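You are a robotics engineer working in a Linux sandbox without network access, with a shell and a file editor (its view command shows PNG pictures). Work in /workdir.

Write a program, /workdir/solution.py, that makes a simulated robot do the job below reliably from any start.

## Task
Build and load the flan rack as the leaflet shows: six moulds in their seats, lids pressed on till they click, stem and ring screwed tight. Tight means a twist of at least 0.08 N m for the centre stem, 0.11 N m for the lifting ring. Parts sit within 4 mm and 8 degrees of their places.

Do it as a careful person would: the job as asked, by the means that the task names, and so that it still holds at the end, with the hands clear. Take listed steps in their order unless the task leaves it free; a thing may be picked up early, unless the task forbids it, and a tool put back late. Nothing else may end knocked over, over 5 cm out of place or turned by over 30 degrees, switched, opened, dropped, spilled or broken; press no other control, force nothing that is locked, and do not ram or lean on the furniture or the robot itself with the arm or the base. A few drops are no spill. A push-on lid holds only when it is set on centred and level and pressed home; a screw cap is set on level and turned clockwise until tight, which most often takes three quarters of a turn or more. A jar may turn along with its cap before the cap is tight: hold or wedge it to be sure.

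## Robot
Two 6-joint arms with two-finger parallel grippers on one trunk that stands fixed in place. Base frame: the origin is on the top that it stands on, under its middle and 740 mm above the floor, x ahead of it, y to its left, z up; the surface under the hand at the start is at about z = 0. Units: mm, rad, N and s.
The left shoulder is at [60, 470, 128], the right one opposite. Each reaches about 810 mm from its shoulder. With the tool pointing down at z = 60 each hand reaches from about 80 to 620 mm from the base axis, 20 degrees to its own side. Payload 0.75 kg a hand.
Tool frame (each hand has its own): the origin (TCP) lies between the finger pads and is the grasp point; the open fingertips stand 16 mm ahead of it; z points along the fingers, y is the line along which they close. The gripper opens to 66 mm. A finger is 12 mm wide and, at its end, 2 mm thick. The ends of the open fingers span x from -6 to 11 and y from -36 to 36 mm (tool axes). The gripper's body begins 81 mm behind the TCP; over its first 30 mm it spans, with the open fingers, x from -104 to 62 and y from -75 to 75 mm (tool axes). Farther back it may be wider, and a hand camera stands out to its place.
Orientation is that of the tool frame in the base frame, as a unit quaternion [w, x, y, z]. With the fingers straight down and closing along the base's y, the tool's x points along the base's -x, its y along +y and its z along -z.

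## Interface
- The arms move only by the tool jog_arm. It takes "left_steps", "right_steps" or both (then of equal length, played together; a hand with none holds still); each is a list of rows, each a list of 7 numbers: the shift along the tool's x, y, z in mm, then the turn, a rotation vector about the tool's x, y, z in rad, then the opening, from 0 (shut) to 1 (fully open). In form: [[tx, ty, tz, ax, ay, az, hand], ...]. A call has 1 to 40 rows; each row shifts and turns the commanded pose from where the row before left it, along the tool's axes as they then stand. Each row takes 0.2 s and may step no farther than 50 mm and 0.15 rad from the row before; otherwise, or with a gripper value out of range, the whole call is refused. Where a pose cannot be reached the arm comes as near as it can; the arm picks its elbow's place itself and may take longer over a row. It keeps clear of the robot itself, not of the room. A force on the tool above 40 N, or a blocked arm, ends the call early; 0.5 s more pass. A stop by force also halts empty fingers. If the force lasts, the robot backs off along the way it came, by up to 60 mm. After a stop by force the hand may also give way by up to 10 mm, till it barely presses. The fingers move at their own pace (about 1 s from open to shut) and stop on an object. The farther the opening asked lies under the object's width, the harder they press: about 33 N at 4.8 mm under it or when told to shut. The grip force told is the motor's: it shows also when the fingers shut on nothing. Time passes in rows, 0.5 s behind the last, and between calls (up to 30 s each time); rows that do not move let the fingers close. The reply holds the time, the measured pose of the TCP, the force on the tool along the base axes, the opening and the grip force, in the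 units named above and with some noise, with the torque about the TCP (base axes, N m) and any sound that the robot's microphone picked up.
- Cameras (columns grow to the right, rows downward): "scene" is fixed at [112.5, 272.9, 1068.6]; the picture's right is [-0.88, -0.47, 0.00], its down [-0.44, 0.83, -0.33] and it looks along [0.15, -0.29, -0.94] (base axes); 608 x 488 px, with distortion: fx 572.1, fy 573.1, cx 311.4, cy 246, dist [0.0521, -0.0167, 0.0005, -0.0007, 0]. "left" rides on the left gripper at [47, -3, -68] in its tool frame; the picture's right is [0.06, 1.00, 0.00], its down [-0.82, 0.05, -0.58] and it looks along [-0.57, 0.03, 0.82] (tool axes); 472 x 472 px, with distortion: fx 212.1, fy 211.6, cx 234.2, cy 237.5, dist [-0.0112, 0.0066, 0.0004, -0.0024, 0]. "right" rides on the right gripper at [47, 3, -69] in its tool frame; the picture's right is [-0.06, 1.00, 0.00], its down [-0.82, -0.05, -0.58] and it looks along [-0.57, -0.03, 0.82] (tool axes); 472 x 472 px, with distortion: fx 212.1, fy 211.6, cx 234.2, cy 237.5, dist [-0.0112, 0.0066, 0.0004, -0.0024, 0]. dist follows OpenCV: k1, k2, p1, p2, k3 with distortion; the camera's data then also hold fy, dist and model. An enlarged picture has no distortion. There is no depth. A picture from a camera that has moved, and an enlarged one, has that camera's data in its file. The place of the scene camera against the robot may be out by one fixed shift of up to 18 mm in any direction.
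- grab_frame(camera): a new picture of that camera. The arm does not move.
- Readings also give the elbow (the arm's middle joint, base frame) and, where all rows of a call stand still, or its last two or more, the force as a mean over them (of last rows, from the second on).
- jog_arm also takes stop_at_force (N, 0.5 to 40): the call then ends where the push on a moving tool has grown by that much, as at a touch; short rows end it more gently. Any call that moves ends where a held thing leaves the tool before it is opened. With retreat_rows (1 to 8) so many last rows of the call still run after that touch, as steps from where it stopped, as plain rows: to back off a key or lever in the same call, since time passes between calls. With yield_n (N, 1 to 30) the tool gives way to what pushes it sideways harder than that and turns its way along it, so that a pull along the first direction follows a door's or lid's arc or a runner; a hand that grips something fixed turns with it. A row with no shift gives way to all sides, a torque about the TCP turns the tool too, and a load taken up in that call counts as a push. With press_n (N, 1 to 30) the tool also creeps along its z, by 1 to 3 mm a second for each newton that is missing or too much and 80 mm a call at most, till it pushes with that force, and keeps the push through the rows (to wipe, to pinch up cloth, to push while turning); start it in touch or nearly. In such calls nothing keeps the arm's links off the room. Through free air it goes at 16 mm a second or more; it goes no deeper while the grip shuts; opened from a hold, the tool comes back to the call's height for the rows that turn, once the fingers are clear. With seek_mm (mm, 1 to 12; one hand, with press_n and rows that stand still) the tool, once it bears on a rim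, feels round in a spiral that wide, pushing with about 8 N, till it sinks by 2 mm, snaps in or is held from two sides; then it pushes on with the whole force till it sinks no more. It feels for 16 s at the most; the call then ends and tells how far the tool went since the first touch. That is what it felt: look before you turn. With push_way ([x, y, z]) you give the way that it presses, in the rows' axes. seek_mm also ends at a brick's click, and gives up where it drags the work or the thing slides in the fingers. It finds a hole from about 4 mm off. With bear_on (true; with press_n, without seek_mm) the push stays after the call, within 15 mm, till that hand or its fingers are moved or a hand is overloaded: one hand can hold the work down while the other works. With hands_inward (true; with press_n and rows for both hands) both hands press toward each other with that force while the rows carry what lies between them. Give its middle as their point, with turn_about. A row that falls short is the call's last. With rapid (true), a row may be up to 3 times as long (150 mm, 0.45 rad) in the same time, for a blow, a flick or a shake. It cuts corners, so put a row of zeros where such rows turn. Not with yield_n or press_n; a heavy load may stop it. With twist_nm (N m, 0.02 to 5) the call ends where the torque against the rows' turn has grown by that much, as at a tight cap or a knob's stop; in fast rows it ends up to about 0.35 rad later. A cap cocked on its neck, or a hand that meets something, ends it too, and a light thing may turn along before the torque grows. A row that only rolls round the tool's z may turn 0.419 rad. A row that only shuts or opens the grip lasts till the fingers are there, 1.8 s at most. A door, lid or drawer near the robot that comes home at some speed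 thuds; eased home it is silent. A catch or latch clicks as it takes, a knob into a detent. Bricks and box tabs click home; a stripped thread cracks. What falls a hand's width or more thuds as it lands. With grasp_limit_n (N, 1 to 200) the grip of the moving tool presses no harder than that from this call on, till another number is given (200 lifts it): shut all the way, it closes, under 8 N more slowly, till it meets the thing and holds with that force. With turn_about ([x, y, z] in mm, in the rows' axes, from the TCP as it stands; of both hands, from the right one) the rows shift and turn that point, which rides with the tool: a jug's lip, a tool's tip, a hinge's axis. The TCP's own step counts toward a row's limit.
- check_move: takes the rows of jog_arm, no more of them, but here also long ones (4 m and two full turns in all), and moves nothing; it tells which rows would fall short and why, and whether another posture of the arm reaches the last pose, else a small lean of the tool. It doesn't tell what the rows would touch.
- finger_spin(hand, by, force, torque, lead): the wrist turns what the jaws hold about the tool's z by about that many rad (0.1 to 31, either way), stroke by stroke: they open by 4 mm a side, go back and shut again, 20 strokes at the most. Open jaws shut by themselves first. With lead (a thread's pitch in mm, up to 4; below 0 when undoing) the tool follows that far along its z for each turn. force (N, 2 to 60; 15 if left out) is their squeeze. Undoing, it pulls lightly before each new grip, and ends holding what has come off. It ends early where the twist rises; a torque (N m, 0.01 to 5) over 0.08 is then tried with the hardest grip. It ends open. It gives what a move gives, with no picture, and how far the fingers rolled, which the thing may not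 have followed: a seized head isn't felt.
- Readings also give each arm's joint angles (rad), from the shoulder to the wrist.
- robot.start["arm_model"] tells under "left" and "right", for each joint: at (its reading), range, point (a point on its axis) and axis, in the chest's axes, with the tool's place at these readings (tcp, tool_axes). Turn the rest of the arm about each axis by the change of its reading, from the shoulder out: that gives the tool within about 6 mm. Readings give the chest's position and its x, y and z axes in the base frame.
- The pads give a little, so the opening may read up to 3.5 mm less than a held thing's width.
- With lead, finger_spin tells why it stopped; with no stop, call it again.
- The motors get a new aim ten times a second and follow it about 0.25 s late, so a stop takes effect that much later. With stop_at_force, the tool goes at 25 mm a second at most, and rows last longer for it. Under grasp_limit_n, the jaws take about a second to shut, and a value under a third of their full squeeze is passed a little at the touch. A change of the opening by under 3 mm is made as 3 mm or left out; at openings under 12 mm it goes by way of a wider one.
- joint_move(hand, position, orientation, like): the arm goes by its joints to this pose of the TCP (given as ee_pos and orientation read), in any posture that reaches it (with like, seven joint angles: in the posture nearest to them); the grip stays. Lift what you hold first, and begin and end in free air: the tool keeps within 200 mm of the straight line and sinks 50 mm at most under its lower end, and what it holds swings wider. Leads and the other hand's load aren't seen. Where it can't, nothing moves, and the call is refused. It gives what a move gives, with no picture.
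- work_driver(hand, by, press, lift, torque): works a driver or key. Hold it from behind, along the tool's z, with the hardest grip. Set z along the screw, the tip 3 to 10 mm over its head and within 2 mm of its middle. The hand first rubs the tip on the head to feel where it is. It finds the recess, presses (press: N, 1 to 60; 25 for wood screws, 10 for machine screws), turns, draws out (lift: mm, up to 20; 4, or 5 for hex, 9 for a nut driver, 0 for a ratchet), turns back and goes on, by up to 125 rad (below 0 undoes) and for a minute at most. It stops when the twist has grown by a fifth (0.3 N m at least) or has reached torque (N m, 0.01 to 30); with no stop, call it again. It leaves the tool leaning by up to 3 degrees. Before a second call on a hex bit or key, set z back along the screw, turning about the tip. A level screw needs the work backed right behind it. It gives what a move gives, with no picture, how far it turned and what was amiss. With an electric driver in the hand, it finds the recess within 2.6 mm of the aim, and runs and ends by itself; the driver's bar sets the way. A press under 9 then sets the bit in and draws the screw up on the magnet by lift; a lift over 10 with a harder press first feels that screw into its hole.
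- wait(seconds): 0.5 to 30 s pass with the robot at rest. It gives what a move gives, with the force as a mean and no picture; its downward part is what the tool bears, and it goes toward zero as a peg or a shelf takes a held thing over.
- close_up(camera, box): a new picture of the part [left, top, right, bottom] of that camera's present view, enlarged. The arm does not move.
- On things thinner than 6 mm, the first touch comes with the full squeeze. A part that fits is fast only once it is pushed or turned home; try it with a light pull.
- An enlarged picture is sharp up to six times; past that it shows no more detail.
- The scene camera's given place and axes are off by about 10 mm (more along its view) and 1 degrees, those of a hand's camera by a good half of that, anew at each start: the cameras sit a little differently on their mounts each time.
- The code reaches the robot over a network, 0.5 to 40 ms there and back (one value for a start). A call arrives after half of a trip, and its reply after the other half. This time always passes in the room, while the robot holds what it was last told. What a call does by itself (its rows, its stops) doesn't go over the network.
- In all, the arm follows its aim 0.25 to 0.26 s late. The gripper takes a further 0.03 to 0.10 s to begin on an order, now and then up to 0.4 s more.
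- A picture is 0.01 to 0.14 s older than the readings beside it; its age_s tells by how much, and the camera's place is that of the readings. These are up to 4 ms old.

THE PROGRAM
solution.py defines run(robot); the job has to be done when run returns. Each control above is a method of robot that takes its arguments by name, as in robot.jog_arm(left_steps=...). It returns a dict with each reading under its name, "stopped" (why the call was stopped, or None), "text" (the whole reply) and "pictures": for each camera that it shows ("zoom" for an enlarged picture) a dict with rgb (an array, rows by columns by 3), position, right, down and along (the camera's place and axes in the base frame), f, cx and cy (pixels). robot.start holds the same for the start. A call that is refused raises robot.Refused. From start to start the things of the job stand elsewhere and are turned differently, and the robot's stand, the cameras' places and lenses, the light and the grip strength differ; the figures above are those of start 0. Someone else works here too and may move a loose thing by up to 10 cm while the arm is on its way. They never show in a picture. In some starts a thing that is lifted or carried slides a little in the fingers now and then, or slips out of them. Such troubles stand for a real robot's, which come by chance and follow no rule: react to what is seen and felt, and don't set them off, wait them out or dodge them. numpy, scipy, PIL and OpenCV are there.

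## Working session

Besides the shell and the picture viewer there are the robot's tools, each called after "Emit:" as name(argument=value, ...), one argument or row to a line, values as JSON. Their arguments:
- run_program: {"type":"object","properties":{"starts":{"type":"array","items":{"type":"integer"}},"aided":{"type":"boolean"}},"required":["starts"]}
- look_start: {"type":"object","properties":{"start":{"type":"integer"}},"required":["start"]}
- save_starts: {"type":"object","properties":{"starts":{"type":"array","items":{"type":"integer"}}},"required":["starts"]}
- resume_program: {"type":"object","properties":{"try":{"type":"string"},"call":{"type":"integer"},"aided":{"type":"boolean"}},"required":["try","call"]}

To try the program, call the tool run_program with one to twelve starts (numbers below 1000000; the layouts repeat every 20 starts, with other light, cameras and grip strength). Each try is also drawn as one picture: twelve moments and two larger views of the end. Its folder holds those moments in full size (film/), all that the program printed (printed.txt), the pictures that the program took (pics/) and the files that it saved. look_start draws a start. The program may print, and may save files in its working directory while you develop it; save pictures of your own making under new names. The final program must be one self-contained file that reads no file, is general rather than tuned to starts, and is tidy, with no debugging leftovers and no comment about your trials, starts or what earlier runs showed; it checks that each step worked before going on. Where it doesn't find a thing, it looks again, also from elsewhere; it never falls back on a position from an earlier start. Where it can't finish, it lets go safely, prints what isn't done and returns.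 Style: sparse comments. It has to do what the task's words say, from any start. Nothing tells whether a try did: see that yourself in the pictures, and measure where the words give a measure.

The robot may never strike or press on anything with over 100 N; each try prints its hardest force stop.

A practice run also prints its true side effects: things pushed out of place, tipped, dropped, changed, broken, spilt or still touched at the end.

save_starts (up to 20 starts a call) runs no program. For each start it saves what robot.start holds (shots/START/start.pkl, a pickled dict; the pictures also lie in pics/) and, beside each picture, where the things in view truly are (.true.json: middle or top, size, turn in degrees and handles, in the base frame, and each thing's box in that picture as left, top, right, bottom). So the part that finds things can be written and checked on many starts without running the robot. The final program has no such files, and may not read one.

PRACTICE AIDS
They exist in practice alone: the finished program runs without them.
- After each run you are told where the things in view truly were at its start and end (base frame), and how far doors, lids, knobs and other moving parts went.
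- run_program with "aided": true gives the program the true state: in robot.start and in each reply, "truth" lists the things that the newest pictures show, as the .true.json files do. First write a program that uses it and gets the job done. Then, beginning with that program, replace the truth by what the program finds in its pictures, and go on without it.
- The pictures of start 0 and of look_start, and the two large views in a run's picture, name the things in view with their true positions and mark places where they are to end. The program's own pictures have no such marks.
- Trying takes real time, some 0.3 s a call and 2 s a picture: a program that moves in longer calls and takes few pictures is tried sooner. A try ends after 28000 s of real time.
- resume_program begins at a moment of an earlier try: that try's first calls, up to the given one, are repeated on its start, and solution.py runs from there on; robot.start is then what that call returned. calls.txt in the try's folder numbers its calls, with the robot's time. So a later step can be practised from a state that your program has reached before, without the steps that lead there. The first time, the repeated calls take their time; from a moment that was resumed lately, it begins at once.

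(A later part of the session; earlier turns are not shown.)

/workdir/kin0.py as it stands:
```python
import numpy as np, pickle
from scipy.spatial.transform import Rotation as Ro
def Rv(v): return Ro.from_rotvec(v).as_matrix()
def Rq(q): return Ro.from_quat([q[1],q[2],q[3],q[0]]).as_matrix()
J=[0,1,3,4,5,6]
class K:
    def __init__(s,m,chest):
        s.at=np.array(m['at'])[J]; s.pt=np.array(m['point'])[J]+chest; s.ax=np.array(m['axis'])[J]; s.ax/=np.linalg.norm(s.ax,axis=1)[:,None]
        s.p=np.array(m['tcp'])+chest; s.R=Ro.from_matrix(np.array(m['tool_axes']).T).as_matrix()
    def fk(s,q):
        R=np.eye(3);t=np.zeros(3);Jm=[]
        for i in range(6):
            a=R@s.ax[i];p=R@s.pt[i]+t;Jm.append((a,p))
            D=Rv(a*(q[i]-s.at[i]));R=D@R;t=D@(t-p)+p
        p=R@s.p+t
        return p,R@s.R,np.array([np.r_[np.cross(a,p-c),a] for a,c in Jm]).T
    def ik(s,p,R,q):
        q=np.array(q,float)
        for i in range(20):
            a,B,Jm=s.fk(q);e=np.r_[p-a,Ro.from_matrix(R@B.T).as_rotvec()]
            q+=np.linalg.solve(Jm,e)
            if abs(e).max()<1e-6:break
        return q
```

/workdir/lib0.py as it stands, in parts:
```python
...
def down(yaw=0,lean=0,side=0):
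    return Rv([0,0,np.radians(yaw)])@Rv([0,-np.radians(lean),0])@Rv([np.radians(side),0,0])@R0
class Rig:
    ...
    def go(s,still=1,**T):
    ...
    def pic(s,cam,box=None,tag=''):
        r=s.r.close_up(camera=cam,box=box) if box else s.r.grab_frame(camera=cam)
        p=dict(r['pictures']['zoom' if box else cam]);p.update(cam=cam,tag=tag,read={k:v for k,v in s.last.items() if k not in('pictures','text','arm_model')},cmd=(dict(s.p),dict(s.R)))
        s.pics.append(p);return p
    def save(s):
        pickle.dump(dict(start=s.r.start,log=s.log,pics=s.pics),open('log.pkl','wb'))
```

Emit:
run_program(
  starts=[2,0,5,14],
  aided=true,
)

```text
start 2: the program ran to its end; ended at 145 s after 172 calls; force stops 0; side effects: none; picture: runs/004_start2/film.png
truly, at the start (base frame, mm): footed flan rack middle [261.0, 39.0, 15.0], turned 83.0 degrees; pillar middle [285.0, 240.0, 47.0], turned -90.0 degrees; pillar middle [375.0, 240.0, 47.0], turned -90.0 degrees; pillar middle [465.0, 240.0, 47.0], turned -90.0 degrees; upper flan rack middle [458.0, -74.0, 20.0], turned -93.0 degrees; flan mould middle [275.0, 430.0, 28.0], turned 6.0 degrees; flan mould middle [272.0, 308.0, 28.0], turned -45.0 degrees; flan mould middle [375.0, 415.0, 28.0], turned -90.0 degrees; flan mould middle [375.0, 327.0, 28.0], turned -90.0 degrees; flan mould middle [470.0, 415.0, 28.0], turned -90.0 degrees; flan mould middle [470.0, 327.0, 28.0], turned -90.0 degrees; stem sleeve middle [532.0, -197.0, 17.0], turned -147.0 degrees; mould lid middle [299.0, -338.0, 19.0], turned -86.0 degrees; mould lid middle [159.0, -192.0, 11.0], turned 115.0 degrees; mould lid middle [394.0, -331.0, 19.0], turned -86.0 degrees; mould lid middle [381.0, -438.0, 19.0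], turned -119.0 degrees
truly, at the end (base frame, mm): footed flan rack middle [261.0, 39.0, 15.0], turned 83.0 degrees; pillar middle [285.0, 240.0, 47.0], turned -90.0 degrees; pillar middle [375.0, 240.0, 47.0], turned -90.0 degrees; pillar middle [465.0, 240.0, 47.0], turned -90.0 degrees; upper flan rack middle [458.0, -74.0, 20.0], turned -93.0 degrees; flan mould middle [275.0, 430.0, 28.0], turned 6.0 degrees; flan mould middle [272.0, 308.0, 28.0], turned -45.0 degrees; flan mould middle [375.0, 415.0, 28.0], turned -90.0 degrees; flan mould middle [375.0, 327.0, 28.0], turned -90.0 degrees; flan mould middle [470.0, 415.0, 28.0], turned -90.0 degrees; flan mould middle [470.0, 327.0, 28.0], turned -90.0 degrees; stem sleeve middle [532.0, -197.0, 17.0], turned -147.0 degrees; mould lid middle [299.0, -338.0, 19.0], turned -86.0 degrees; mould lid middle [159.0, -192.0, 11.0], turned 115.0 degrees; mould lid middle [394.0, -331.0, 19.0], turned -86.0 degrees; mould lid middle [381.0, -438.0, 19.0], turned -119.0 degrees

start 0: the program ran to its end; ended at 143 s after 172 calls; force stops 0; side effects: none; picture: runs/004_start0/film.png
truly, at the start (base frame, mm): footed flan rack middle [307.0, 53.0, 15.0], turned 88.0 degrees; pillar middle [285.0, 190.0, 47.0], turned -90.0 degrees; pillar middle [375.0, 190.0, 47.0], turned -90.0 degrees; pillar middle [465.0, 190.0, 47.0], turned -90.0 degrees; upper flan rack middle [402.0, -151.0, 20.0], turned -96.0 degrees; flan mould middle [280.0, 365.0, 28.0], turned -90.0 degrees; flan mould middle [264.0, 267.0, 28.0], turned 45.0 degrees; flan mould middle [375.0, 365.0, 28.0], turned -90.0 degrees; flan mould middle [375.0, 277.0, 28.0], turned -90.0 degrees; flan mould middle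 [470.0, 365.0, 28.0], turned -90.0 degrees; flan mould middle [470.0, 277.0, 28.0], turned -90.0 degrees; stem sleeve middle [374.0, -266.0, 25.0], turned -169.0 degrees; mould lid middle [302.0, -377.0, 19.0], turned -87.0 degrees; mould lid middle [306.0, -467.0, 19.0], turned -87.0 degrees; mould lid middle [381.0, -329.0, 19.0], turned 86.0 degrees; mould lid middle [401.0, -463.0, 19.0], turned -87.0 degrees
truly, at the end (base frame, mm): footed flan rack middle [307.0, 53.0, 15.0], turned 88.0 degrees; pillar middle [285.0, 190.0, 47.0], turned -90.0 degrees; pillar middle [375.0, 190.0, 47.0], turned -90.0 degrees; pillar middle [465.0, 190.0, 47.0], turned -90.0 degrees; upper flan rack middle [402.0, -151.0, 20.0], turned -96.0 degrees; flan mould middle [280.0, 365.0, 28.0], turned -90.0 degrees; flan mould middle [264.0, 267.0, 28.0], turned 45.0 degrees; flan mould middle [375.0, 365.0, 28.0], turned -90.0 degrees; flan mould middle [375.0, 277.0, 28.0], turned -90.0 degrees; flan mould middle [470.0, 365.0, 28.0], turned -90.0 degrees; flan mould middle [470.0, 277.0, 28.0], turned -90.0 degrees; stem sleeve middle [374.0, -266.0, 25.0], turned -169.0 degrees; mould lid middle [302.0, -377.0, 19.0], turned -87.0 degrees; mould lid middle [306.0, -467.0, 19.0], turned -87.0 degrees; mould lid middle [381.0, -329.0, 19.0], turned 86.0 degrees; mould lid middle [401.0, -463.0, 19.0], turned -87.0 degrees

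start 5: the program ran to its end; ended at 145 s after 172 calls; force stops 0; side effects: none; picture: runs/004_start5/film.png
truly, at the start (base frame, mm): footed flan rack middle [225.0, 83.0, 15.0], turned -177.0 degrees; pillar middle [230.0, 277.0, 47.0], turned -92.0 degrees; pillar middle [320.0, 275.0, 47.0], turned -92.0 degrees; pillar middle [410.0, 272.0, 47.0], turned -92.0 degrees; upper flan rack middle [415.0, 7.0, 20.0], turned -93.0 degrees; flan mould middle [230.0, 452.0, 28.0], turned -92.0 degrees; flan mould middle [227.0, 364.0, 28.0], turned -92.0 degrees; flan mould middle [325.0, 450.0, 28.0], turned -92.0 degrees; flan mould middle [322.0, 362.0, 28.0], turned -92.0 degrees; flan mould middle [420.0, 447.0, 28.0], turned -92.0 degrees; flan mould middle [417.0, 359.0, 28.0], turned -92.0 degrees; stem sleeve middle [299.0, -191.0, 25.0], turned -117.0 degrees; mould lid middle [230.0, -278.0, 19.0], turned -86.0 degrees; mould lid middle [235.0, -368.0, 19.0], turned -86.0 degrees; mould lid middle [324.0, -272.0, 19.0], turned -86.0 degrees; mould lid middle [401.0, -360.0, 19.0], turned -87.0 degrees
truly, at the end (base frame, mm): footed flan rack middle [225.0, 83.0, 15.0], turned -177.0 degrees; pillar middle [230.0, 277.0, 47.0], turned -92.0 degrees; pillar middle [320.0, 275.0, 47.0], turned -92.0 degrees; pillar middle [410.0, 272.0, 47.0], turned -92.0 degrees; upper flan rack middle [415.0, 7.0, 20.0], turned -93.0 degrees; flan mould middle [230.0, 452.0, 28.0], turned -92.0 degrees; flan mould middle [227.0, 364.0, 28.0], turned -92.0 degrees; flan mould middle [322.0, 362.0, 28.0], turned -92.0 degrees; flan mould middle [420.0, 447.0, 28.0], turned -92.0 degrees; flan mould middle [417.0, 359.0, 28.0], turned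 -92.0 degrees; stem sleeve middle [299.0, -191.0, 25.0], turned -117.0 degrees; mould lid middle [230.0, -278.0, 19.0], turned -86.0 degrees; mould lid middle [235.0, -368.0, 19.0], turned -86.0 degrees; mould lid middle [324.0, -272.0, 19.0], turned -86.0 degrees; mould lid middle [401.0, -360.0, 19.0], turned -87.0 degrees; mould lid middle [434.0, -252.0, 19.0], turned 61.0 degrees

start 14: the program ran to its end; ended at 144 s after 172 calls; force stops 0; side effects: none; picture: runs/004_start14/film.png
truly, at the start (base frame, mm): footed flan rack middle [260.0, -38.0, 15.0], turned -76.0 degrees; pillar middle [285.0, 240.0, 47.0], turned -90.0 degrees; pillar middle [375.0, 240.0, 47.0], turned -90.0 degrees; pillar middle [465.0, 240.0, 47.0], turned -90.0 degrees; upper flan rack middle [458.0, -52.0, 20.0], turned -88.0 degrees; flan mould middle [280.0, 415.0, 28.0], turned -90.0 degrees; flan mould middle [274.0, 308.0, 28.0], turned 101.0 degrees; flan mould middle [375.0, 415.0, 28.0], turned -90.0 degrees; flan mould middle [375.0, 327.0, 28.0], turned -90.0 degrees; flan mould middle [470.0, 415.0, 28.0], turned -90.0 degrees; flan mould middle [470.0, 327.0, 28.0], turned -90.0 degrees; stem sleeve middle [419.0, -256.0, 25.0], turned 176.0 degrees; mould lid middle [278.0, -271.0, 19.0], turned 171.0 degrees; mould lid middle [280.0, -397.0, 19.0], turned -90.0 degrees; mould lid middle [367.0, -323.0, 19.0], turned 7.0 degrees; mould lid middle [375.0, -397.0, 19.0], turned -90.0 degrees
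truly, at the end (base frame, mm): footed flan rack middle [260.0, -38.0, 15.0], turned -76.0 degrees; pillar middle [285.0, 240.0, 47.0], turned -90.0 degrees; pillar middle [375.0, 240.0, 47.0], turned -90.0 degrees; pillar middle [465.0, 240.0, 47.0], turned -90.0 degrees; upper flan rack middle [458.0, -52.0, 20.0], turned -88.0 degrees; flan mould middle [280.0, 415.0, 28.0], turned -90.0 degrees; flan mould middle [274.0, 308.0, 28.0], turned 101.0 degrees; flan mould middle [375.0, 415.0, 28.0], turned -90.0 degrees; flan mould middle [375.0, 327.0, 28.0], turned -90.0 degrees; flan mould middle [470.0, 415.0, 28.0], turned -90.0 degrees; flan mould middle [470.0, 327.0, 28.0], turned -90.0 degrees; stem sleeve middle [419.0, -256.0, 25.0], turned 176.0 degrees; mould lid middle [278.0, -271.0, 19.0], turned 171.0 degrees; mould lid middle [280.0, -397.0, 19.0], turned -90.0 degrees; mould lid middle [367.0, -323.0, 19.0], turned 7.0 degrees; mould lid middle [375.0, -397.0, 19.0], turned -90.0 degrees
```

```bash
cd /workdir; df -h . | tail -1; du -sh runs/004_start2; cat > tmp/v1.py <<'E'
import sys; sys.path.insert(0,'/workdir')
import pickle,numpy as np
from PIL import Image
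def grid(ims,out,cols=3,scale=1):
    ims=[Image.fromarray(i) for i in ims]
    if scale!=1: ims=[i.resize((int(i.width*scale),int(i.height*scale)),Image.LANCZOS) for i in ims]
    w=max(i.width for i in ims);h=max(i.height for i in ims)
    im=Image.new('RGB',(w*cols,h*((len(ims)+cols-1)//cols)))
    for k,i in enumerate(ims): im.paste(i,((k%cols)*w,(k//cols)*h))
    im.save(out)
if __name__=='__main__':
    P=pickle.load(open('runs/004_start2/log.pkl','rb'))['pics']
    L=[p for p in P if p['cam']=='left']
    grid([L[i]['rgb'] for i in (0,20,-4,-3,-2,-1)],'tmp/m1.png')
E
cp tmp/v1.py viz.py; python3 tmp/v1.py
```

```text
/dev/vda        252G  1.8G   80G   3% /
93M	runs/004_start2
```

View /workdir/tmp/m1.png

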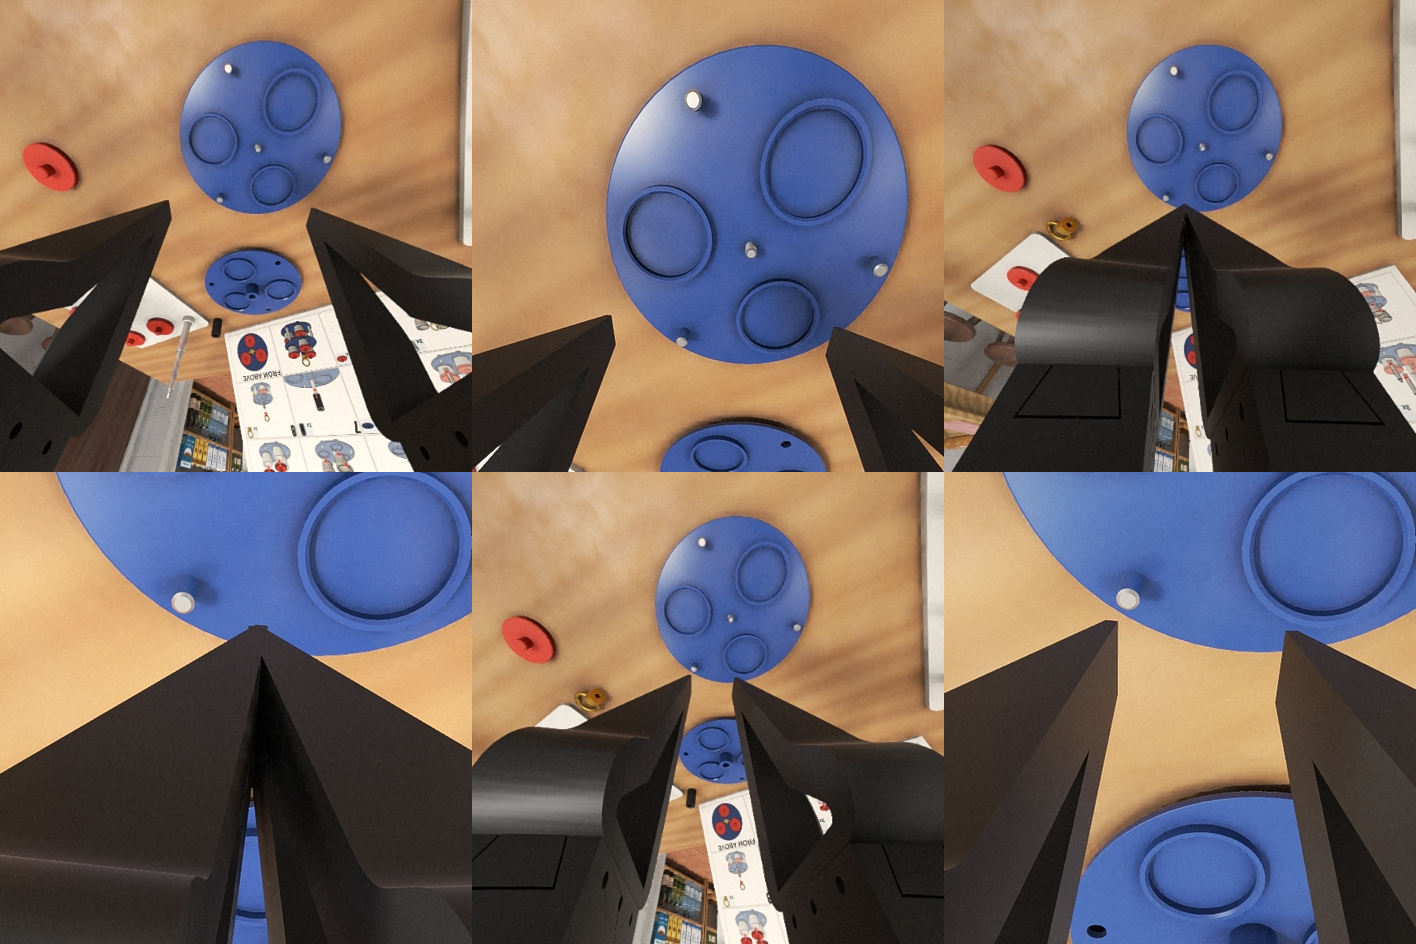

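```bash
cd /workdir; cat > vis0.py <<'E'
import numpy as np, cv2
from kin0 import *
class Cam:
    def __init__(s,p):
        s.rgb=p['rgb'];s.R=Ro.from_matrix(np.array([p['right'],p['down'],p['along']]).T).as_matrix();s.p=np.array(p['position'],float)
        s.f=np.array([p['f'],p.get('fy',p['f'])]);s.c=np.array([p['cx'],p['cy']]);s.d=np.array(p.get('dist',np.zeros(5)),float)
        s.im=s.rgb.astype(np.float32)
    def warp(s,u):
        x,y=u[...,0],u[...,1];r=x*x+y*y;k1,k2,p1,p2,k3=s.d;k=1+r*(k1+r*(k2+r*k3))
        return np.stack([x*k+2*p1*x*y+p2*(r+2*x*x),y*k+p1*(r+2*y*y)+2*p2*x*y],-1)
    def px(s,X): return s.warp(X[...,:2]/X[...,2:])*s.f+s.c
    def ray(s,px):
        d=(np.asarray(px,float)-s.c)/s.f;u=d.copy()
        for i in range(6):u+=d-s.warp(u)
        return np.concatenate([u,np.ones_like(u[...,:1])],-1)
def sample(im,P): return cv2.remap(im,P[...,0].astype(np.float32),P[...,1].astype(np.float32),cv2.INTER_LINEAR,borderMode=cv2.BORDER_REPLICATE)
def circle(c,r,n):
    a=np.arange(n)*2*np.pi/n;u=np.c_[np.cos(a),np.sin(a),0*a]
    return np.array(c)+r*u,np.c_[-u[:,1],u[:,0],0*a],u
def measure(cam,X,T,w):
    P=cam.px(X);t=cam.px(X+.1*T)-P;t/=np.linalg.norm(t,axis=1)[:,None];n=np.c_[t[:,1],-t[:,0]]
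    s=np.arange(-w-1,w+1.01,.25)
    Q=P[:,None]+s[None,:,None]*n[:,None]
    v=sum(sample(cam.im,Q+k*t[:,None]) for k in(-1,0,1))/3
    g=np.linalg.norm(v[:,6:]-v[:,:-6],axis=2);s=s[3:-3]
    i=np.clip(g.argmax(1),1,len(s)-2);k=np.arange(len(P))
    a,b,c=g[k,i-1],g[k,i],g[k,i+1];off=s[i]+.25*np.clip(.5*(a-c)/(a-2*b+c-1e-6),-1,1)
    E=P+off[:,None]*n
    return E,n,b,sample(cam.im,(E-2.5*n)[:,None])[:,0],sample(cam.im,(E+2.5*n)[:,None])[:,0]
def blue(c): return (c[...,2]-c[...,0])/(c.sum(-1)+30)
def rackmodel(G,C):
    X,T,u=circle([0,0,G['top']],G['R'],150);out=[]
    near=((C-X)*u).sum(1)>0;X[near,2]-=G['th'];out.append((X,T,0))
    for k in range(3):
        a=k*2*np.pi/3;d=np.array([np.cos(a),np.sin(a),0])
        X,T,u=circle(d*G['pr']+[0,0,G['pz']],G['pw'],16);far=((C-X)*u).sum(1)<0;out.append((X[far],T[far],1))
        for r,sg in((G['so'],1),(G['si'],-1)):
            X,T,u=circle(-d*G['sr']+[0,0,G['sz']],r,40);ok=sg*((C-X)*u).sum(1)/np.linalg.norm(C-X,axis=1)>.15;out.append((X[ok],T[ok],2))
    return np.vstack([o[0] for o in out]),np.vstack([o[1] for o in out]),np.concatenate([np.full(len(o[0]),o[2]) for o in out])
G0=dict(top=14,th=6,R=81,pr=69,pz=29,pw=4,sr=47,so=25.5,si=22,sz=19)
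def rimfit(cam,R,t,G=G0):
    m=(blue(cam.im)>.03).astype(np.uint8);n,lab,st,ce=cv2.connectedComponentsWithStats(m)
    q=cam.px(R@[0,0,14.]+t);i=min((k for k in range(1,n) if st[k,4]>1500),key=lambda k:np.linalg.norm(ce[k]-q))
    c=max(cv2.findContours((lab==i).astype(np.uint8),0,1)[0],key=len)[:,0].astype(float)
    dark=cv2.dilate((cam.im.max(2)<60).astype(np.uint8),np.ones((5,5)));ci=c.astype(int)
    c=c[(dark[ci[:,1],ci[:,0]]==0)&(c.min(1)>2)&(c.max(1)<469)]
    rays=cam.ray(c)
    from scipy.optimize import least_squares
    def res(x):
        Rr=R@Rv([x[3],x[4],0]);C=-Rr.T@(t+x[:3]);d=rays@Rr;P=C+d*((G['top']-C[2])/d[:,2])[:,None]
        return np.r_[np.hypot(P[:,0],P[:,1])-G['R'],x[3:]*5]
    x=least_squares(res,np.zeros(5),loss='cauchy',f_scale=2,x_scale=[1,1,1,.01,.01]).x
    R=R@Rv([x[3],x[4],0]);t=t+x[:3]
    a=np.radians(np.arange(0,120,.5));sc=0
    for k in range(3):
        b=a+k*2*np.pi/3;X=np.c_[G['pr']*np.cos(b),G['pr']*np.sin(b),0*b+G['pz']-3];v=sample(cv2.GaussianBlur(cam.im,(0,0),1.5),cam.px(X@R.T+t)[:,None])[:,0]
        sc=sc+v.min(1)
    return R@Rv([0,0,a[sc.argmax()]]),t
def edgefit(cam,R,t,G=G0,ws=(3,2,1.5,1.5)):
    for w in ws:
        X,T,kind=rackmodel(G,-R.T@t);E,n,g,a,b=measure(cam,X@R.T+t,T@R.T,w*max(1,cam.f[0]/500))
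        ok=(g>8)&(E.min(1)>3)&(E.max(1)<468)&(np.minimum(a.max(1),b.max(1))>60)
        ok&=np.where(kind==0,np.minimum(blue(a),blue(b))<-.05,True)&(np.maximum(blue(a),blue(b))>.02)
        X,E,n,kind=X[ok],E[ok],n[ok],kind[ok]
        for it in range(4):
            f=lambda x:((cam.px(X@(R@Rv(x[3:])).T+t+x[:3])-E)*n).sum(1)
            r=f(np.zeros(6));Jm=np.array([(f(e*1e-4)-r)/1e-4 for e in np.eye(6)]).T
            W=1/(1+(r/.5)**2);H=Jm.T@(Jm*W[:,None]);x=-np.linalg.solve(H,Jm.T@(W*r));R=R@Rv(x[3:]);t=t+x[:3]
    return R,t,r,kind,(X,E,n)
E
cat > tmp/a2.py <<'E'
import sys; sys.path.insert(0,'/workdir')
from vis0 import *
from viz import grid
np.set_printoptions(precision=2,suppress=True,linewidth=200)
out={}
for sn in (2,0,5,14):
    D=pickle.load(open(f'runs/004_start{sn}/log.pkl','rb'))
    tr=[t for t in D['start']['truth'] if t['name']=='footed flan rack'][0];c=np.array(tr['centre'],float)*[1,1,0]
    ims=[];res=[]
    for p in D['pics']:
        if p['tag'] not in('cal','small','z'):continue
        cam=Cam(p);R=cam.R.T;t=cam.R.T@(c-cam.p)
        try:
            R,t=rimfit(cam,R,t);R,t,r,kind,(X,E,n)=edgefit(cam,R,t)
        except Exception as e: print('fail',e);continue
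        res.append(dict(R=R,t=t,X=X,E=E,n=n,kind=kind,r=r,p={k:v for k,v in p.items() if k!='rgb'}))
        if p['tag']=='z' or len(res)==3:
            im=cv2.resize(cam.rgb,None,fx=2,fy=2,interpolation=cv2.INTER_CUBIC)
            for q in cam.px(X@R.T+t): cv2.circle(im,tuple(int(v) for v in q*2+1),1,(0,255,0),-1)
            ims.append(im[:800,100:850])
    out[sn]=(res,tr,D['start']['arm_model'])
    print(sn,len(res),[np.round(np.median([np.median(abs(x['r'][x['kind']==k])) for x in res]),2) for k in range(3)])
    if sn==2: grid(ims[1:3],'tmp/m1.png',2)
pickle.dump(out,open('tmp/fits.pkl','wb'))
E
python3 tmp/a2.py 2>&1 | tail
```

```text
numpy/_core/fromnumeric.py:3860: RuntimeWarning: Mean of empty slice.
  return _methods._mean(a, axis=axis, dtype=dtype,
numpy/_core/_methods.py:144: RuntimeWarning: invalid value encountered in scalar divide
  ret = ret.dtype.type(ret / rcount)
2 78 [np.float64(0.11), np.float64(1.59), np.float64(0.18)]
0 78 [np.float64(0.13), np.float64(nan), np.float64(0.24)]
5 78 [np.float64(0.11), np.float64(1.69), np.float64(0.25)]
14 78 [np.float64(0.1), np.float64(nan), np.float64(0.22)]
```

View /workdir/tmp/m1.png

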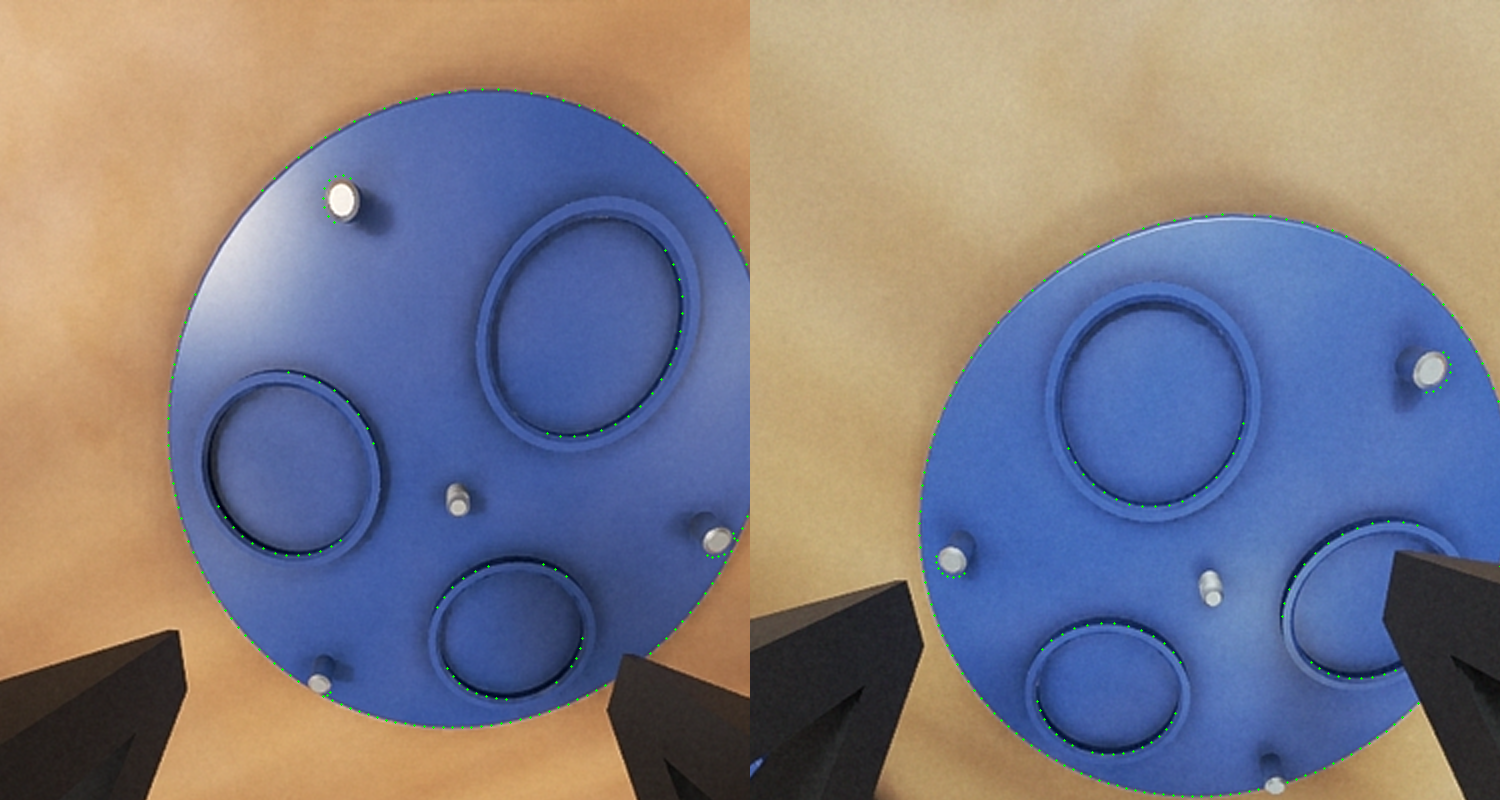

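```bash
cd /workdir; cat > tmp/a3.py <<'E'
import sys; sys.path.insert(0,'/workdir')
from vis0 import *
from scipy.optimize import least_squares
np.set_printoptions(precision=2,suppress=True,linewidth=200)
out=pickle.load(open('tmp/fits.pkl','rb'))
def camR(p): return Ro.from_matrix(np.array([p['right'],p['down'],p['along']]).T).as_matrix()
for sn,(res,tr,am) in out.items():
  c=np.array(tr['centre'],float)*[1,1,0]
  for h in('left','right'):
    k=K(am[h],np.array([0,0,128.]))
    D=[x for x in res if x['p']['cam']==h]
    # mount from readings
    Ms=[];
    for x in D:
        rd=x['p']['read'];Rt=Rq(rd[h+'_orientation']);Ms.append((Rt.T@(x['p']['position']-rd[h+'_ee_pos']),Rt.T@camR(x['p'])))
    mp=np.mean([m[0] for m in Ms],0);mR=Ro.from_matrix([m[1] for m in Ms]).mean().as_matrix()
    E=[]
    for x in D:
        Rc=camR(x['p']);pc=x['p']['position']
        W=Rc@x['R'];yaw=np.arctan2(W[1,0],W[0,0]);x['yaw']=yaw
        y0=np.radians(tr['yaw'])+np.radians(60)*np.round((yaw-np.radians(tr['yaw']))/np.radians(60)) if 0 else None
        d=(np.degrees(yaw)-tr['yaw']+15)%30-15
        Rw=Rv([0,0,yaw-np.radians(d)]);x['Rc']=Rw@x['R'].T;x['pc']=c-x['Rc']@x['t']
        x['q']=k.ik(pc-Rc@mR.T@mp,Rc@mR.T,np.array(x['p']['read'][h+'_joint angles'])[J])
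        E.append(np.r_[x['pc']-pc,np.degrees(Ro.from_matrix(x['Rc']@Rc.T).as_rotvec())])
    E=np.array(E);print(sn,h,'mount',mp,np.std([m[0] for m in Ms],0),'err mean',E.mean(0),'sd',E[:19].std(0),'small sd',E[19:].std(0))
    if sn==2 and h=='left': print(np.c_[E[19:],[ (x['q']-D[19]['q'])*1e3 for x in D[19:]]])
    out[sn][1][h]=(k,mp,mR,D)
pickle.dump(out,open('tmp/fits2.pkl','wb'))
E
python3 tmp/a3.py
```

```text
2 left mount [ 46.49  -3.01 -69.17] [0.15 0.27 0.16] err mean [-13.66  -3.9    4.82  -4.47  -0.2   -2.16] sd [3.81 3.74 1.38 0.82 0.92 2.61] small sd [0.29 0.3  0.15 0.07 0.08 0.06]
[[-13.42  -3.45   4.97  -4.59  -0.26  -2.32   0.     0.     0.     0.     0.     0.  ]
 [-12.53  -3.68   5.24  -4.54   0.01  -2.36  -0.01  -0.02   0.02   0.01  -0.03   0.03]
 [-13.36  -3.79   4.96  -4.49  -0.23  -2.26  -0.23   6.25 -12.04   0.4    2.65  -0.24]
 [-13.77  -3.12   4.79  -4.59  -0.39  -2.4   -7.37  17.4  -26.44   0.17   6.96  -7.85]
 [-13.33  -3.6    5.11  -4.51  -0.27  -2.32  -7.36  17.29 -25.98   0.09   6.29  -7.76]
 [-13.61  -2.96   4.91  -4.72  -0.31  -2.34   0.12  16.92 -19.74  -0.01   2.52   0.67]
 [-13.68  -3.34   4.82  -4.67  -0.26  -2.39   8.3   15.73 -12.29   0.03  -0.04   9.27]
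 [-13.81  -3.13   4.69  -4.69  -0.31  -2.4    8.5   15.89 -12.79   0.03   1.03   9.39]
 [-13.42  -3.32   4.82  -4.61  -0.19  -2.37   8.65  11.81   5.46  -0.38  -6.14   9.05]
 [-13.5   -3.9    5.12  -4.56  -0.23  -2.31   3.59  -4.69  31.41  -0.46 -16.6    3.4 ]
 [-13.45  -3.62   4.71  -4.58  -0.23  -2.24   3.42  -4.67  19.73  -0.02  -8.8    2.91]
 [-13.52  -3.76   4.76  -4.59  -0.25  -2.34   3.28   1.74  -3.8   -0.2   -0.48   2.63]
 [-13.46  -3.05   4.95  -4.73  -0.27  -2.45   6.26  19.22 -28.76  -0.09   7.32   7.99]
 [-13.7   -3.16   5.03  -4.69  -0.29  -2.38   6.33  20.13 -19.96  -0.48   1.76   7.95]
 [-13.74  -3.59   4.88  -4.58  -0.26  -2.37   6.32  19.73 -20.72  -0.43  15.31   8.01]
 [-13.82  -3.14   4.61  -4.68  -0.34  -2.39   6.62  19.35 -34.19  -0.07  31.98   7.82]
 [-13.91  -3.43   4.77  -4.61  -0.31  -2.45   6.38  19.11 -34.4   -0.56  20.48   7.64]
 [-13.72  -2.91   4.82  -4.72  -0.27  -2.41   6.29  18.88 -17.11  -0.45   1.28   7.61]
 [-13.64  -3.26   4.82  -4.63  -0.3   -2.39   6.38  18.15  -4.82  -0.33 -13.27   7.57]
 [-13.77  -2.91   4.82  -4.71  -0.27  -2.44   6.3   19.34  -8.65  -0.59   0.96   7.9 ]]
2 right mount [ 47.89   3.8  -67.62] [0.33 0.14 0.15] err mean [ 4.44  4.   -0.12  0.39 -1.83 -0.95] sd [1.91 3.05 1.38 0.35 0.29 0.2 ] small sd [0.21 0.16 0.12 0.03 0.06 0.03]
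0 left mount [ 47.34  -3.13 -68.98] [0.19 0.19 0.16] err mean [-3.82  1.47 -4.27  3.28 -3.06 -3.52] sd [3.79 2.84 1.48 0.67 0.75 0.31] small sd [0.65 0.69 0.33 0.16 0.2  0.18]
0 right mount [ 46.42   2.48 -68.31] [0.21 0.28 0.21] err mean [-2.17  3.9  -3.53  0.82  0.68  0.9 ] sd [1.8  0.8  0.95 0.3  0.24 0.26] small sd [0.24 0.34 0.2  0.07 0.06 0.07]
5 left mount [ 47.22  -2.45 -68.94] [0.21 0.19 0.16] err mean [-0.77 -8.22 -9.07  0.76 -4.3  -3.46] sd [3.26 5.4  2.08 0.92 0.54 3.45] small sd [0.84 1.79 0.26 0.19 0.48 4.27]
5 right mount [ 47.52   2.44 -68.32] [0.21 0.22 0.14] err mean [-1.06  4.02 -7.22 -0.5  -0.26 -1.83] sd [3.05 2.2  1.09 0.34 0.31 0.18] small sd [0.21 0.26 0.17 0.07 0.07 0.04]
14 left mount [ 46.77  -3.27 -69.07] [0.19 0.18 0.17] err mean [ 4.22  1.97  4.46  0.17  2.26 -0.1 ] sd [12.38 20.07  0.99  4.11  2.48  2.59] small sd [1.98 1.26 0.47 0.15 0.21 1.66]
14 right mount [ 46.55   3.4  -68.32] [0.21 0.26 0.15] err mean [-2.08  2.41 -7.81  0.74 -2.42 -0.48] sd [1.57 1.45 0.92 0.32 0.34 0.3 ] small sd [0.23 0.38 0.15 0.08 0.06 0.08]
```

```bash
cd /workdir; cat > tmp/a4.py <<'E'
import sys; sys.path.insert(0,'/workdir')
from vis0 import *
from scipy.optimize import least_squares
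np.set_printoptions(precision=2,suppress=True,linewidth=200)
out=pickle.load(open('tmp/fits2.pkl','rb'))
for sn,(res,tr,am) in out.items():
  c=np.array(tr['centre'],float)*[1,1,0]
  for h in('left','right'):
    k,mp,mR,D=tr[h]
    sg=1 if h=='left' else -1
    Ws=[np.array([x['p']['right'],x['p']['down'],x['p']['along']]).T@x['R'] for x in D]
    y=np.array([np.arctan2(W[1,0],W[0,0]) for W in Ws]);ym=np.angle(np.exp(3j*y).mean())/3
    y0=np.radians(tr['yaw']);y0+=np.radians(30)*np.round((ym-y0)/np.radians(30))
    obs=[]
    for x,yy in zip(D,y):
        Rw=Rv([0,0,y0+2*np.pi/3*np.round((yy-y0)/(2*np.pi/3))]);Rc=Rw@x['R'].T
        obs.append((x['q'],Rc,x['t']))
    obs=obs[:24]
    def resid(v,use):
        x=np.zeros(26);x[use]=v;r=[]
        for q,Rc,t in obs:
            p,R,Jm=k.fk(q)
            tau=Jm[2]/500
            p,R,_=k.fk(q+x[:6]*.01-x[15:21]*tau*.01)
            C=R@mR@Rv(x[9:12]*.01);pc=p+R@(mp+x[6:9])
            B=Rv([x[21]*.01,x[22]*.01,0])
            r.append(np.r_[pc+C@t-c-x[12:15],Ro.from_matrix(B@C@Rc.T).as_rotvec()*180/np.pi*3])
        return np.r_[np.ravel(r),.1*v/np.array([4]*6+[5]*3+[1.]*3+[.5]*3+[3]*6+[1]*5)[use]]
    for name,use in(('off+mount',np.r_[0:15]),('+sag',np.r_[0:15,16:20])):
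        s=least_squares(resid,np.zeros(len(use)),args=(use,),loss='soft_l1',f_scale=.5)
        r=s.fun[:len(obs)*6].reshape(-1,6);r[:,3:]/=3
        print(sn,h,name,'res',np.median(abs(r),0)*1.5,'\n    off',s.x[:6]*.573,'mnt',s.x[6:9],s.x[9:12]*.573,'obj',s.x[12:15],s.x[15:]*.573)
E
python3 tmp/a4.py
```

```text
2 left off+mount res [0.18 0.19 0.2  0.29 0.18 0.23] 
    off [-0.81 -0.2  -0.25  1.55 -3.71 -3.17] mnt [ 4.15 -2.29 -5.87] [ 0.18 -0.35  0.02] obj [16.51 -0.91  1.79] []
2 left +sag res [0.27 0.19 0.17 0.3  0.2  0.25] 
    off [-0.79 -1.13  0.58  1.56 -3.53 -3.16] mnt [ 4.39 -2.17 -3.82] [ 0.13 -0.37  0.  ] obj [15.4   0.79  1.43] [ 0.59 -0.94  1.29  1.5 ]
2 right off+mount res [0.11 0.11 0.21 0.09 0.12 0.05] 
    off [ 0.57  0.1   0.27 -1.11 -0.97  1.49] mnt [-6.97 -2.02 -3.6 ] [-0.61 -0.15  0.02] obj [-0.2   1.31  0.57] []
2 right +sag res [0.14 0.09 0.17 0.09 0.12 0.05] 
    off [ 0.57 -0.2   0.51 -1.1  -0.94  1.5 ] mnt [-6.92 -1.97 -3.54] [-0.61 -0.16  0.02] obj [-0.39  1.03  0.97] [ 0.21 -0.31 -0.03  0.47]
0 left off+mount res [0.51 0.15 0.19 0.28 0.26 0.23] 
    off [ 0.79 -0.06  0.24 -2.93  1.08 -2.24] mnt [ 4.84 -4.22  1.99] [-0.78  0.92  0.87] obj [-2.55  2.94  1.26] []
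0 left +sag res [0.49 0.22 0.23 0.32 0.25 0.23] 
    off [ 0.77 -0.72  1.73 -2.94  1.61 -2.27] mnt [ 5.97 -3.77  6.33] [-1.01  0.82  0.8 ] obj [-3.95  6.05 -0.28] [ 0.3  -2.33  2.32  3.9 ]
0 right off+mount res [0.2  0.32 0.31 0.13 0.11 0.16] 
    off [-0.56 -0.02  0.14  0.95 -0.96 -1.37] mnt [-3.    4.14  1.35] [ 0.34 -0.09 -0.22] obj [6.03 1.01 1.5 ] []
0 right +sag res [0.27 0.27 0.19 0.14 0.1  0.16] 
    off [-0.51 -1.15  1.23  0.99 -0.95 -1.32] mnt [-2.91  4.4   0.54] [ 0.32 -0.12 -0.25] obj [ 4.58 -0.24  3.98] [ 0.68 -1.11 -0.31  0.67]
5 left off+mount res [0.34 0.27 0.31 0.42 0.64 0.62] 
    off [ 1.07  0.05  0.02 -3.65 -1.22 -0.73] mnt [-5.36 -2.74  5.15] [-0.16  0.58  0.51] obj [6.33 3.2  1.37] []
5 left +sag res [0.38 0.3  0.34 0.46 0.59 0.63] 
    off [ 1.08  0.88 -0.19 -3.64 -0.95 -0.73] mnt [-4.85 -2.37  6.4 ] [-0.27  0.51  0.45] obj [6.59 2.56 0.12] [-0.64 -0.37  0.47  1.15]
5 right off+mount res [0.27 0.31 0.17 0.14 0.11 0.14] 
    off [ 0.03  0.21 -0.    0.1   0.34  1.82] mnt [-1.25  5.93  5.49] [-0.4  -0.25 -0.11] obj [-2.71  1.98  0.28] []
5 right +sag res [0.25 0.26 0.26 0.14 0.1  0.14] 
    off [0.03 0.13 0.24 0.11 0.35 1.82] mnt [-1.2   5.99  4.66] [-0.4  -0.26 -0.12] obj [-2.74  2.09  1.15] [ 0.09 -0.44 -0.69  0.53]
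14 left off+mount res [0.33 0.26 0.35 0.25 0.44 0.38] 
    off [-0.42 -0.8   1.33  1.67  0.01 -0.2 ] mnt [-1.22 -1.73 -2.34] [ 0.08 -0.22 -0.12] obj [-3.85 -1.83 -1.18] []
14 left +sag res [0.33 0.33 0.34 0.2  0.41 0.37] 
    off [-0.39 -3.98  3.99  1.71 -0.11 -0.18] mnt [-1.23 -1.94 -1.64] [ 0.11 -0.19 -0.09] obj [-6.41  2.75  1.75] [ 1.97 -2.21  1.19  1.02]
14 right off+mount res [0.24 0.14 0.26 0.15 0.27 0.19] 
    off [ 0.36 -0.16  0.09 -1.74 -1.53  1.05] mnt [-1.85 -1.53  3.12] [-0.18 -0.16 -0.01] obj [ 6.53 -0.05  3.88] []
14 right +sag res [0.25 0.13 0.26 0.17 0.28 0.18] 
    off [ 0.35 -0.02  0.15 -1.75 -1.47  1.05] mnt [-1.75 -1.59  4.01] [-0.2  -0.14 -0.  ] obj [6.69 0.06 3.04] [-0.09 -0.26  0.24  0.92]
```

```bash
cd /workdir; cat > solution.py <<'E'
import sys; sys.path.insert(0,'/workdir')
from lib0 import *
from vis0 import Cam
def run(robot):
    G=Rig(robot)
    park={'left':(np.array([250,360,240.]),down(0)),'right':(np.array([250,-360,240.]),down(0))}
    G.go(**park)
    def side(h,tgt,dist,z,lean,tag,zooms,daz=0):
        sh=np.array([60,470*(1 if h=='left' else -1),128.]);tgt=np.array(tgt,float)
        d=tgt-sh;az=np.arctan2(d[1],d[0])+np.radians(daz);u=np.array([np.cos(az),np.sin(az),0])
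        p=tgt-u*dist;p[2]=z;R=down(np.degrees(az),lean)
        G.go(**{h:(np.r_[p[:2],190],R)});G.go(**{h:(p,R)},still=2)
        cam=Cam(G.pic(h,tag=tag))
        for dz,s in zooms:
            q=np.clip(cam.px(cam.R.T@(tgt+[0,0,dz]-cam.p)),s/2,471-s/2)
            G.pic(h,[int(q[0]-s/2),int(q[1]-s/2),int(q[0]+s/2),int(q[1]+s/2)],tag+'z')
        G.go(**{h:(np.r_[p[:2],190],R)})
    try:
        side('right',[260,-38,15],130,50,45,'rack',[(0,200),(0,100)])
        side('right',[458,-52,15],125,45,45,'upper',[(0,200),(0,100)])
        side('right',[466,-228,75],70,85,45,'stem',[(0,220),(50,90),(0,90),(-50,90)])
        side('right',[419,-256,25],50,60,40,'sleeve',[(0,100)])
        side('right',[280,-397,19],40,40,40,'lid',[(0,130)],daz=20)
        side('right',[258,-205,10],20,45,20,'ring',[(0,130)])
        side('right',[258,-205,10],0,70,-15,'ring',[(0,130)])
        G.go(right=park['right'])
        side('left',[285,240,47],60,75,45,'pillar',[(0,160),(30,80),(-30,80)],daz=-25)
        side('left',[280,415,28],50,45,45,'mould',[(0,150)],daz=-10)
        side('left',[280,415,28],0,90,-10,'mould',[(0,150)],daz=0)
        side('left',[260,-38,15],120,50,45,'rack',[(0,200),(0,100)])
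        G.go(left=(np.array([230,170,200.]),down(-90,45)))
        for yaw,g in((0,1),(90,1),(90,0),(0,0)):
            G.go(right=(np.array([230,-80,150.]),down(yaw),g),still=4)
            G.pic('left',tag='grip');G.pic('left',[135,150,335,350],'gripz')
    finally:
        G.save()
E
```

```text
(no output)
```

Emit:
run_program(
  starts=[14],
  aided=true,
)

```text
start 14: the program ran to its end; ended at 75 s after 78 calls; force stops 0; side effects: none; picture: runs/005_start14/film.png
truly, at the start (base frame, mm): footed flan rack middle [260.0, -38.0, 15.0], turned -76.0 degrees; pillar middle [285.0, 240.0, 47.0], turned -90.0 degrees; pillar middle [375.0, 240.0, 47.0], turned -90.0 degrees; pillar middle [465.0, 240.0, 47.0], turned -90.0 degrees; upper flan rack middle [458.0, -52.0, 20.0], turned -88.0 degrees; flan mould middle [280.0, 415.0, 28.0], turned -90.0 degrees; flan mould middle [274.0, 308.0, 28.0], turned 101.0 degrees; flan mould middle [375.0, 415.0, 28.0], turned -90.0 degrees; flan mould middle [375.0, 327.0, 28.0], turned -90.0 degrees; flan mould middle [470.0, 415.0, 28.0], turned -90.0 degrees; flan mould middle [470.0, 327.0, 28.0], turned -90.0 degrees; stem sleeve middle [419.0, -256.0, 25.0], turned 176.0 degrees; mould lid middle [278.0, -271.0, 19.0], turned 171.0 degrees; mould lid middle [280.0, -397.0, 19.0], turned -90.0 degrees; mould lid middle [367.0, -323.0, 19.0], turned 7.0 degrees; mould lid middle [375.0, -397.0, 19.0], turned -90.0 degrees
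truly, at the end (base frame, mm): footed flan rack middle [260.0, -38.0, 15.0], turned -76.0 degrees; pillar middle [375.0, 240.0, 47.0], turned -90.0 degrees; pillar middle [465.0, 240.0, 47.0], turned -90.0 degrees; upper flan rack middle [458.0, -52.0, 20.0], turned -88.0 degrees; flan mould middle [280.0, 415.0, 28.0], turned -90.0 degrees; flan mould middle [274.0, 308.0, 28.0], turned 101.0 degrees; flan mould middle [375.0, 415.0, 28.0], turned -90.0 degrees; flan mould middle [375.0, 327.0, 28.0], turned -90.0 degrees; flan mould middle [470.0, 415.0, 28.0], turned -90.0 degrees; flan mould middle [470.0, 327.0, 28.0], turned -90.0 degrees; stem sleeve middle [419.0, -256.0, 25.0], turned 176.0 degrees; mould lid middle [278.0, -271.0, 19.0], turned 171.0 degrees; mould lid middle [280.0, -397.0, 19.0], turned -90.0 degrees; mould lid middle [367.0, -323.0, 19.0], turned 7.0 degrees; mould lid middle [375.0, -397.0, 19.0], turned -90.0 degrees; mould lid middle [482.0, -290.0, 19.0], turned -58.0 degrees
```

```bash
cd /workdir; python3 -c "
from viz import *
P=pickle.load(open('runs/005_start14/log.pkl','rb'))['pics']
print([(i,p['tag']) for i,p in enumerate(P)])
Z=[p['rgb'] for p in P if p['tag'].endswith('z')]
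grid(Z[:9],'tmp/m1.png');grid(Z[9:18],'tmp/m2.png');grid([p['rgb'] for p in P if p['tag'].startswith('grip')],'tmp/m3.png',4,.8)"
```

```text
[(0, 'rack'), (1, 'rackz'), (2, 'rackz'), (3, 'upper'), (4, 'upperz'), (5, 'upperz'), (6, 'stem'), (7, 'stemz'), (8, 'stemz'), (9, 'stemz'), (10, 'stemz'), (11, 'sleeve'), (12, 'sleevez'), (13, 'lid'), (14, 'lidz'), (15, 'ring'), (16, 'ringz'), (17, 'ring'), (18, 'ringz'), (19, 'pillar'), (20, 'pillarz'), (21, 'pillarz'), (22, 'pillarz'), (23, 'mould'), (24, 'mouldz'), (25, 'mould'), (26, 'mouldz'), (27, 'rack'), (28, 'rackz'), (29, 'rackz'), (30, 'grip'), (31, 'gripz'), (32, 'grip'), (33, 'gripz'), (34, 'grip'), (35, 'gripz'), (36, 'grip'), (37, 'gripz')]
```

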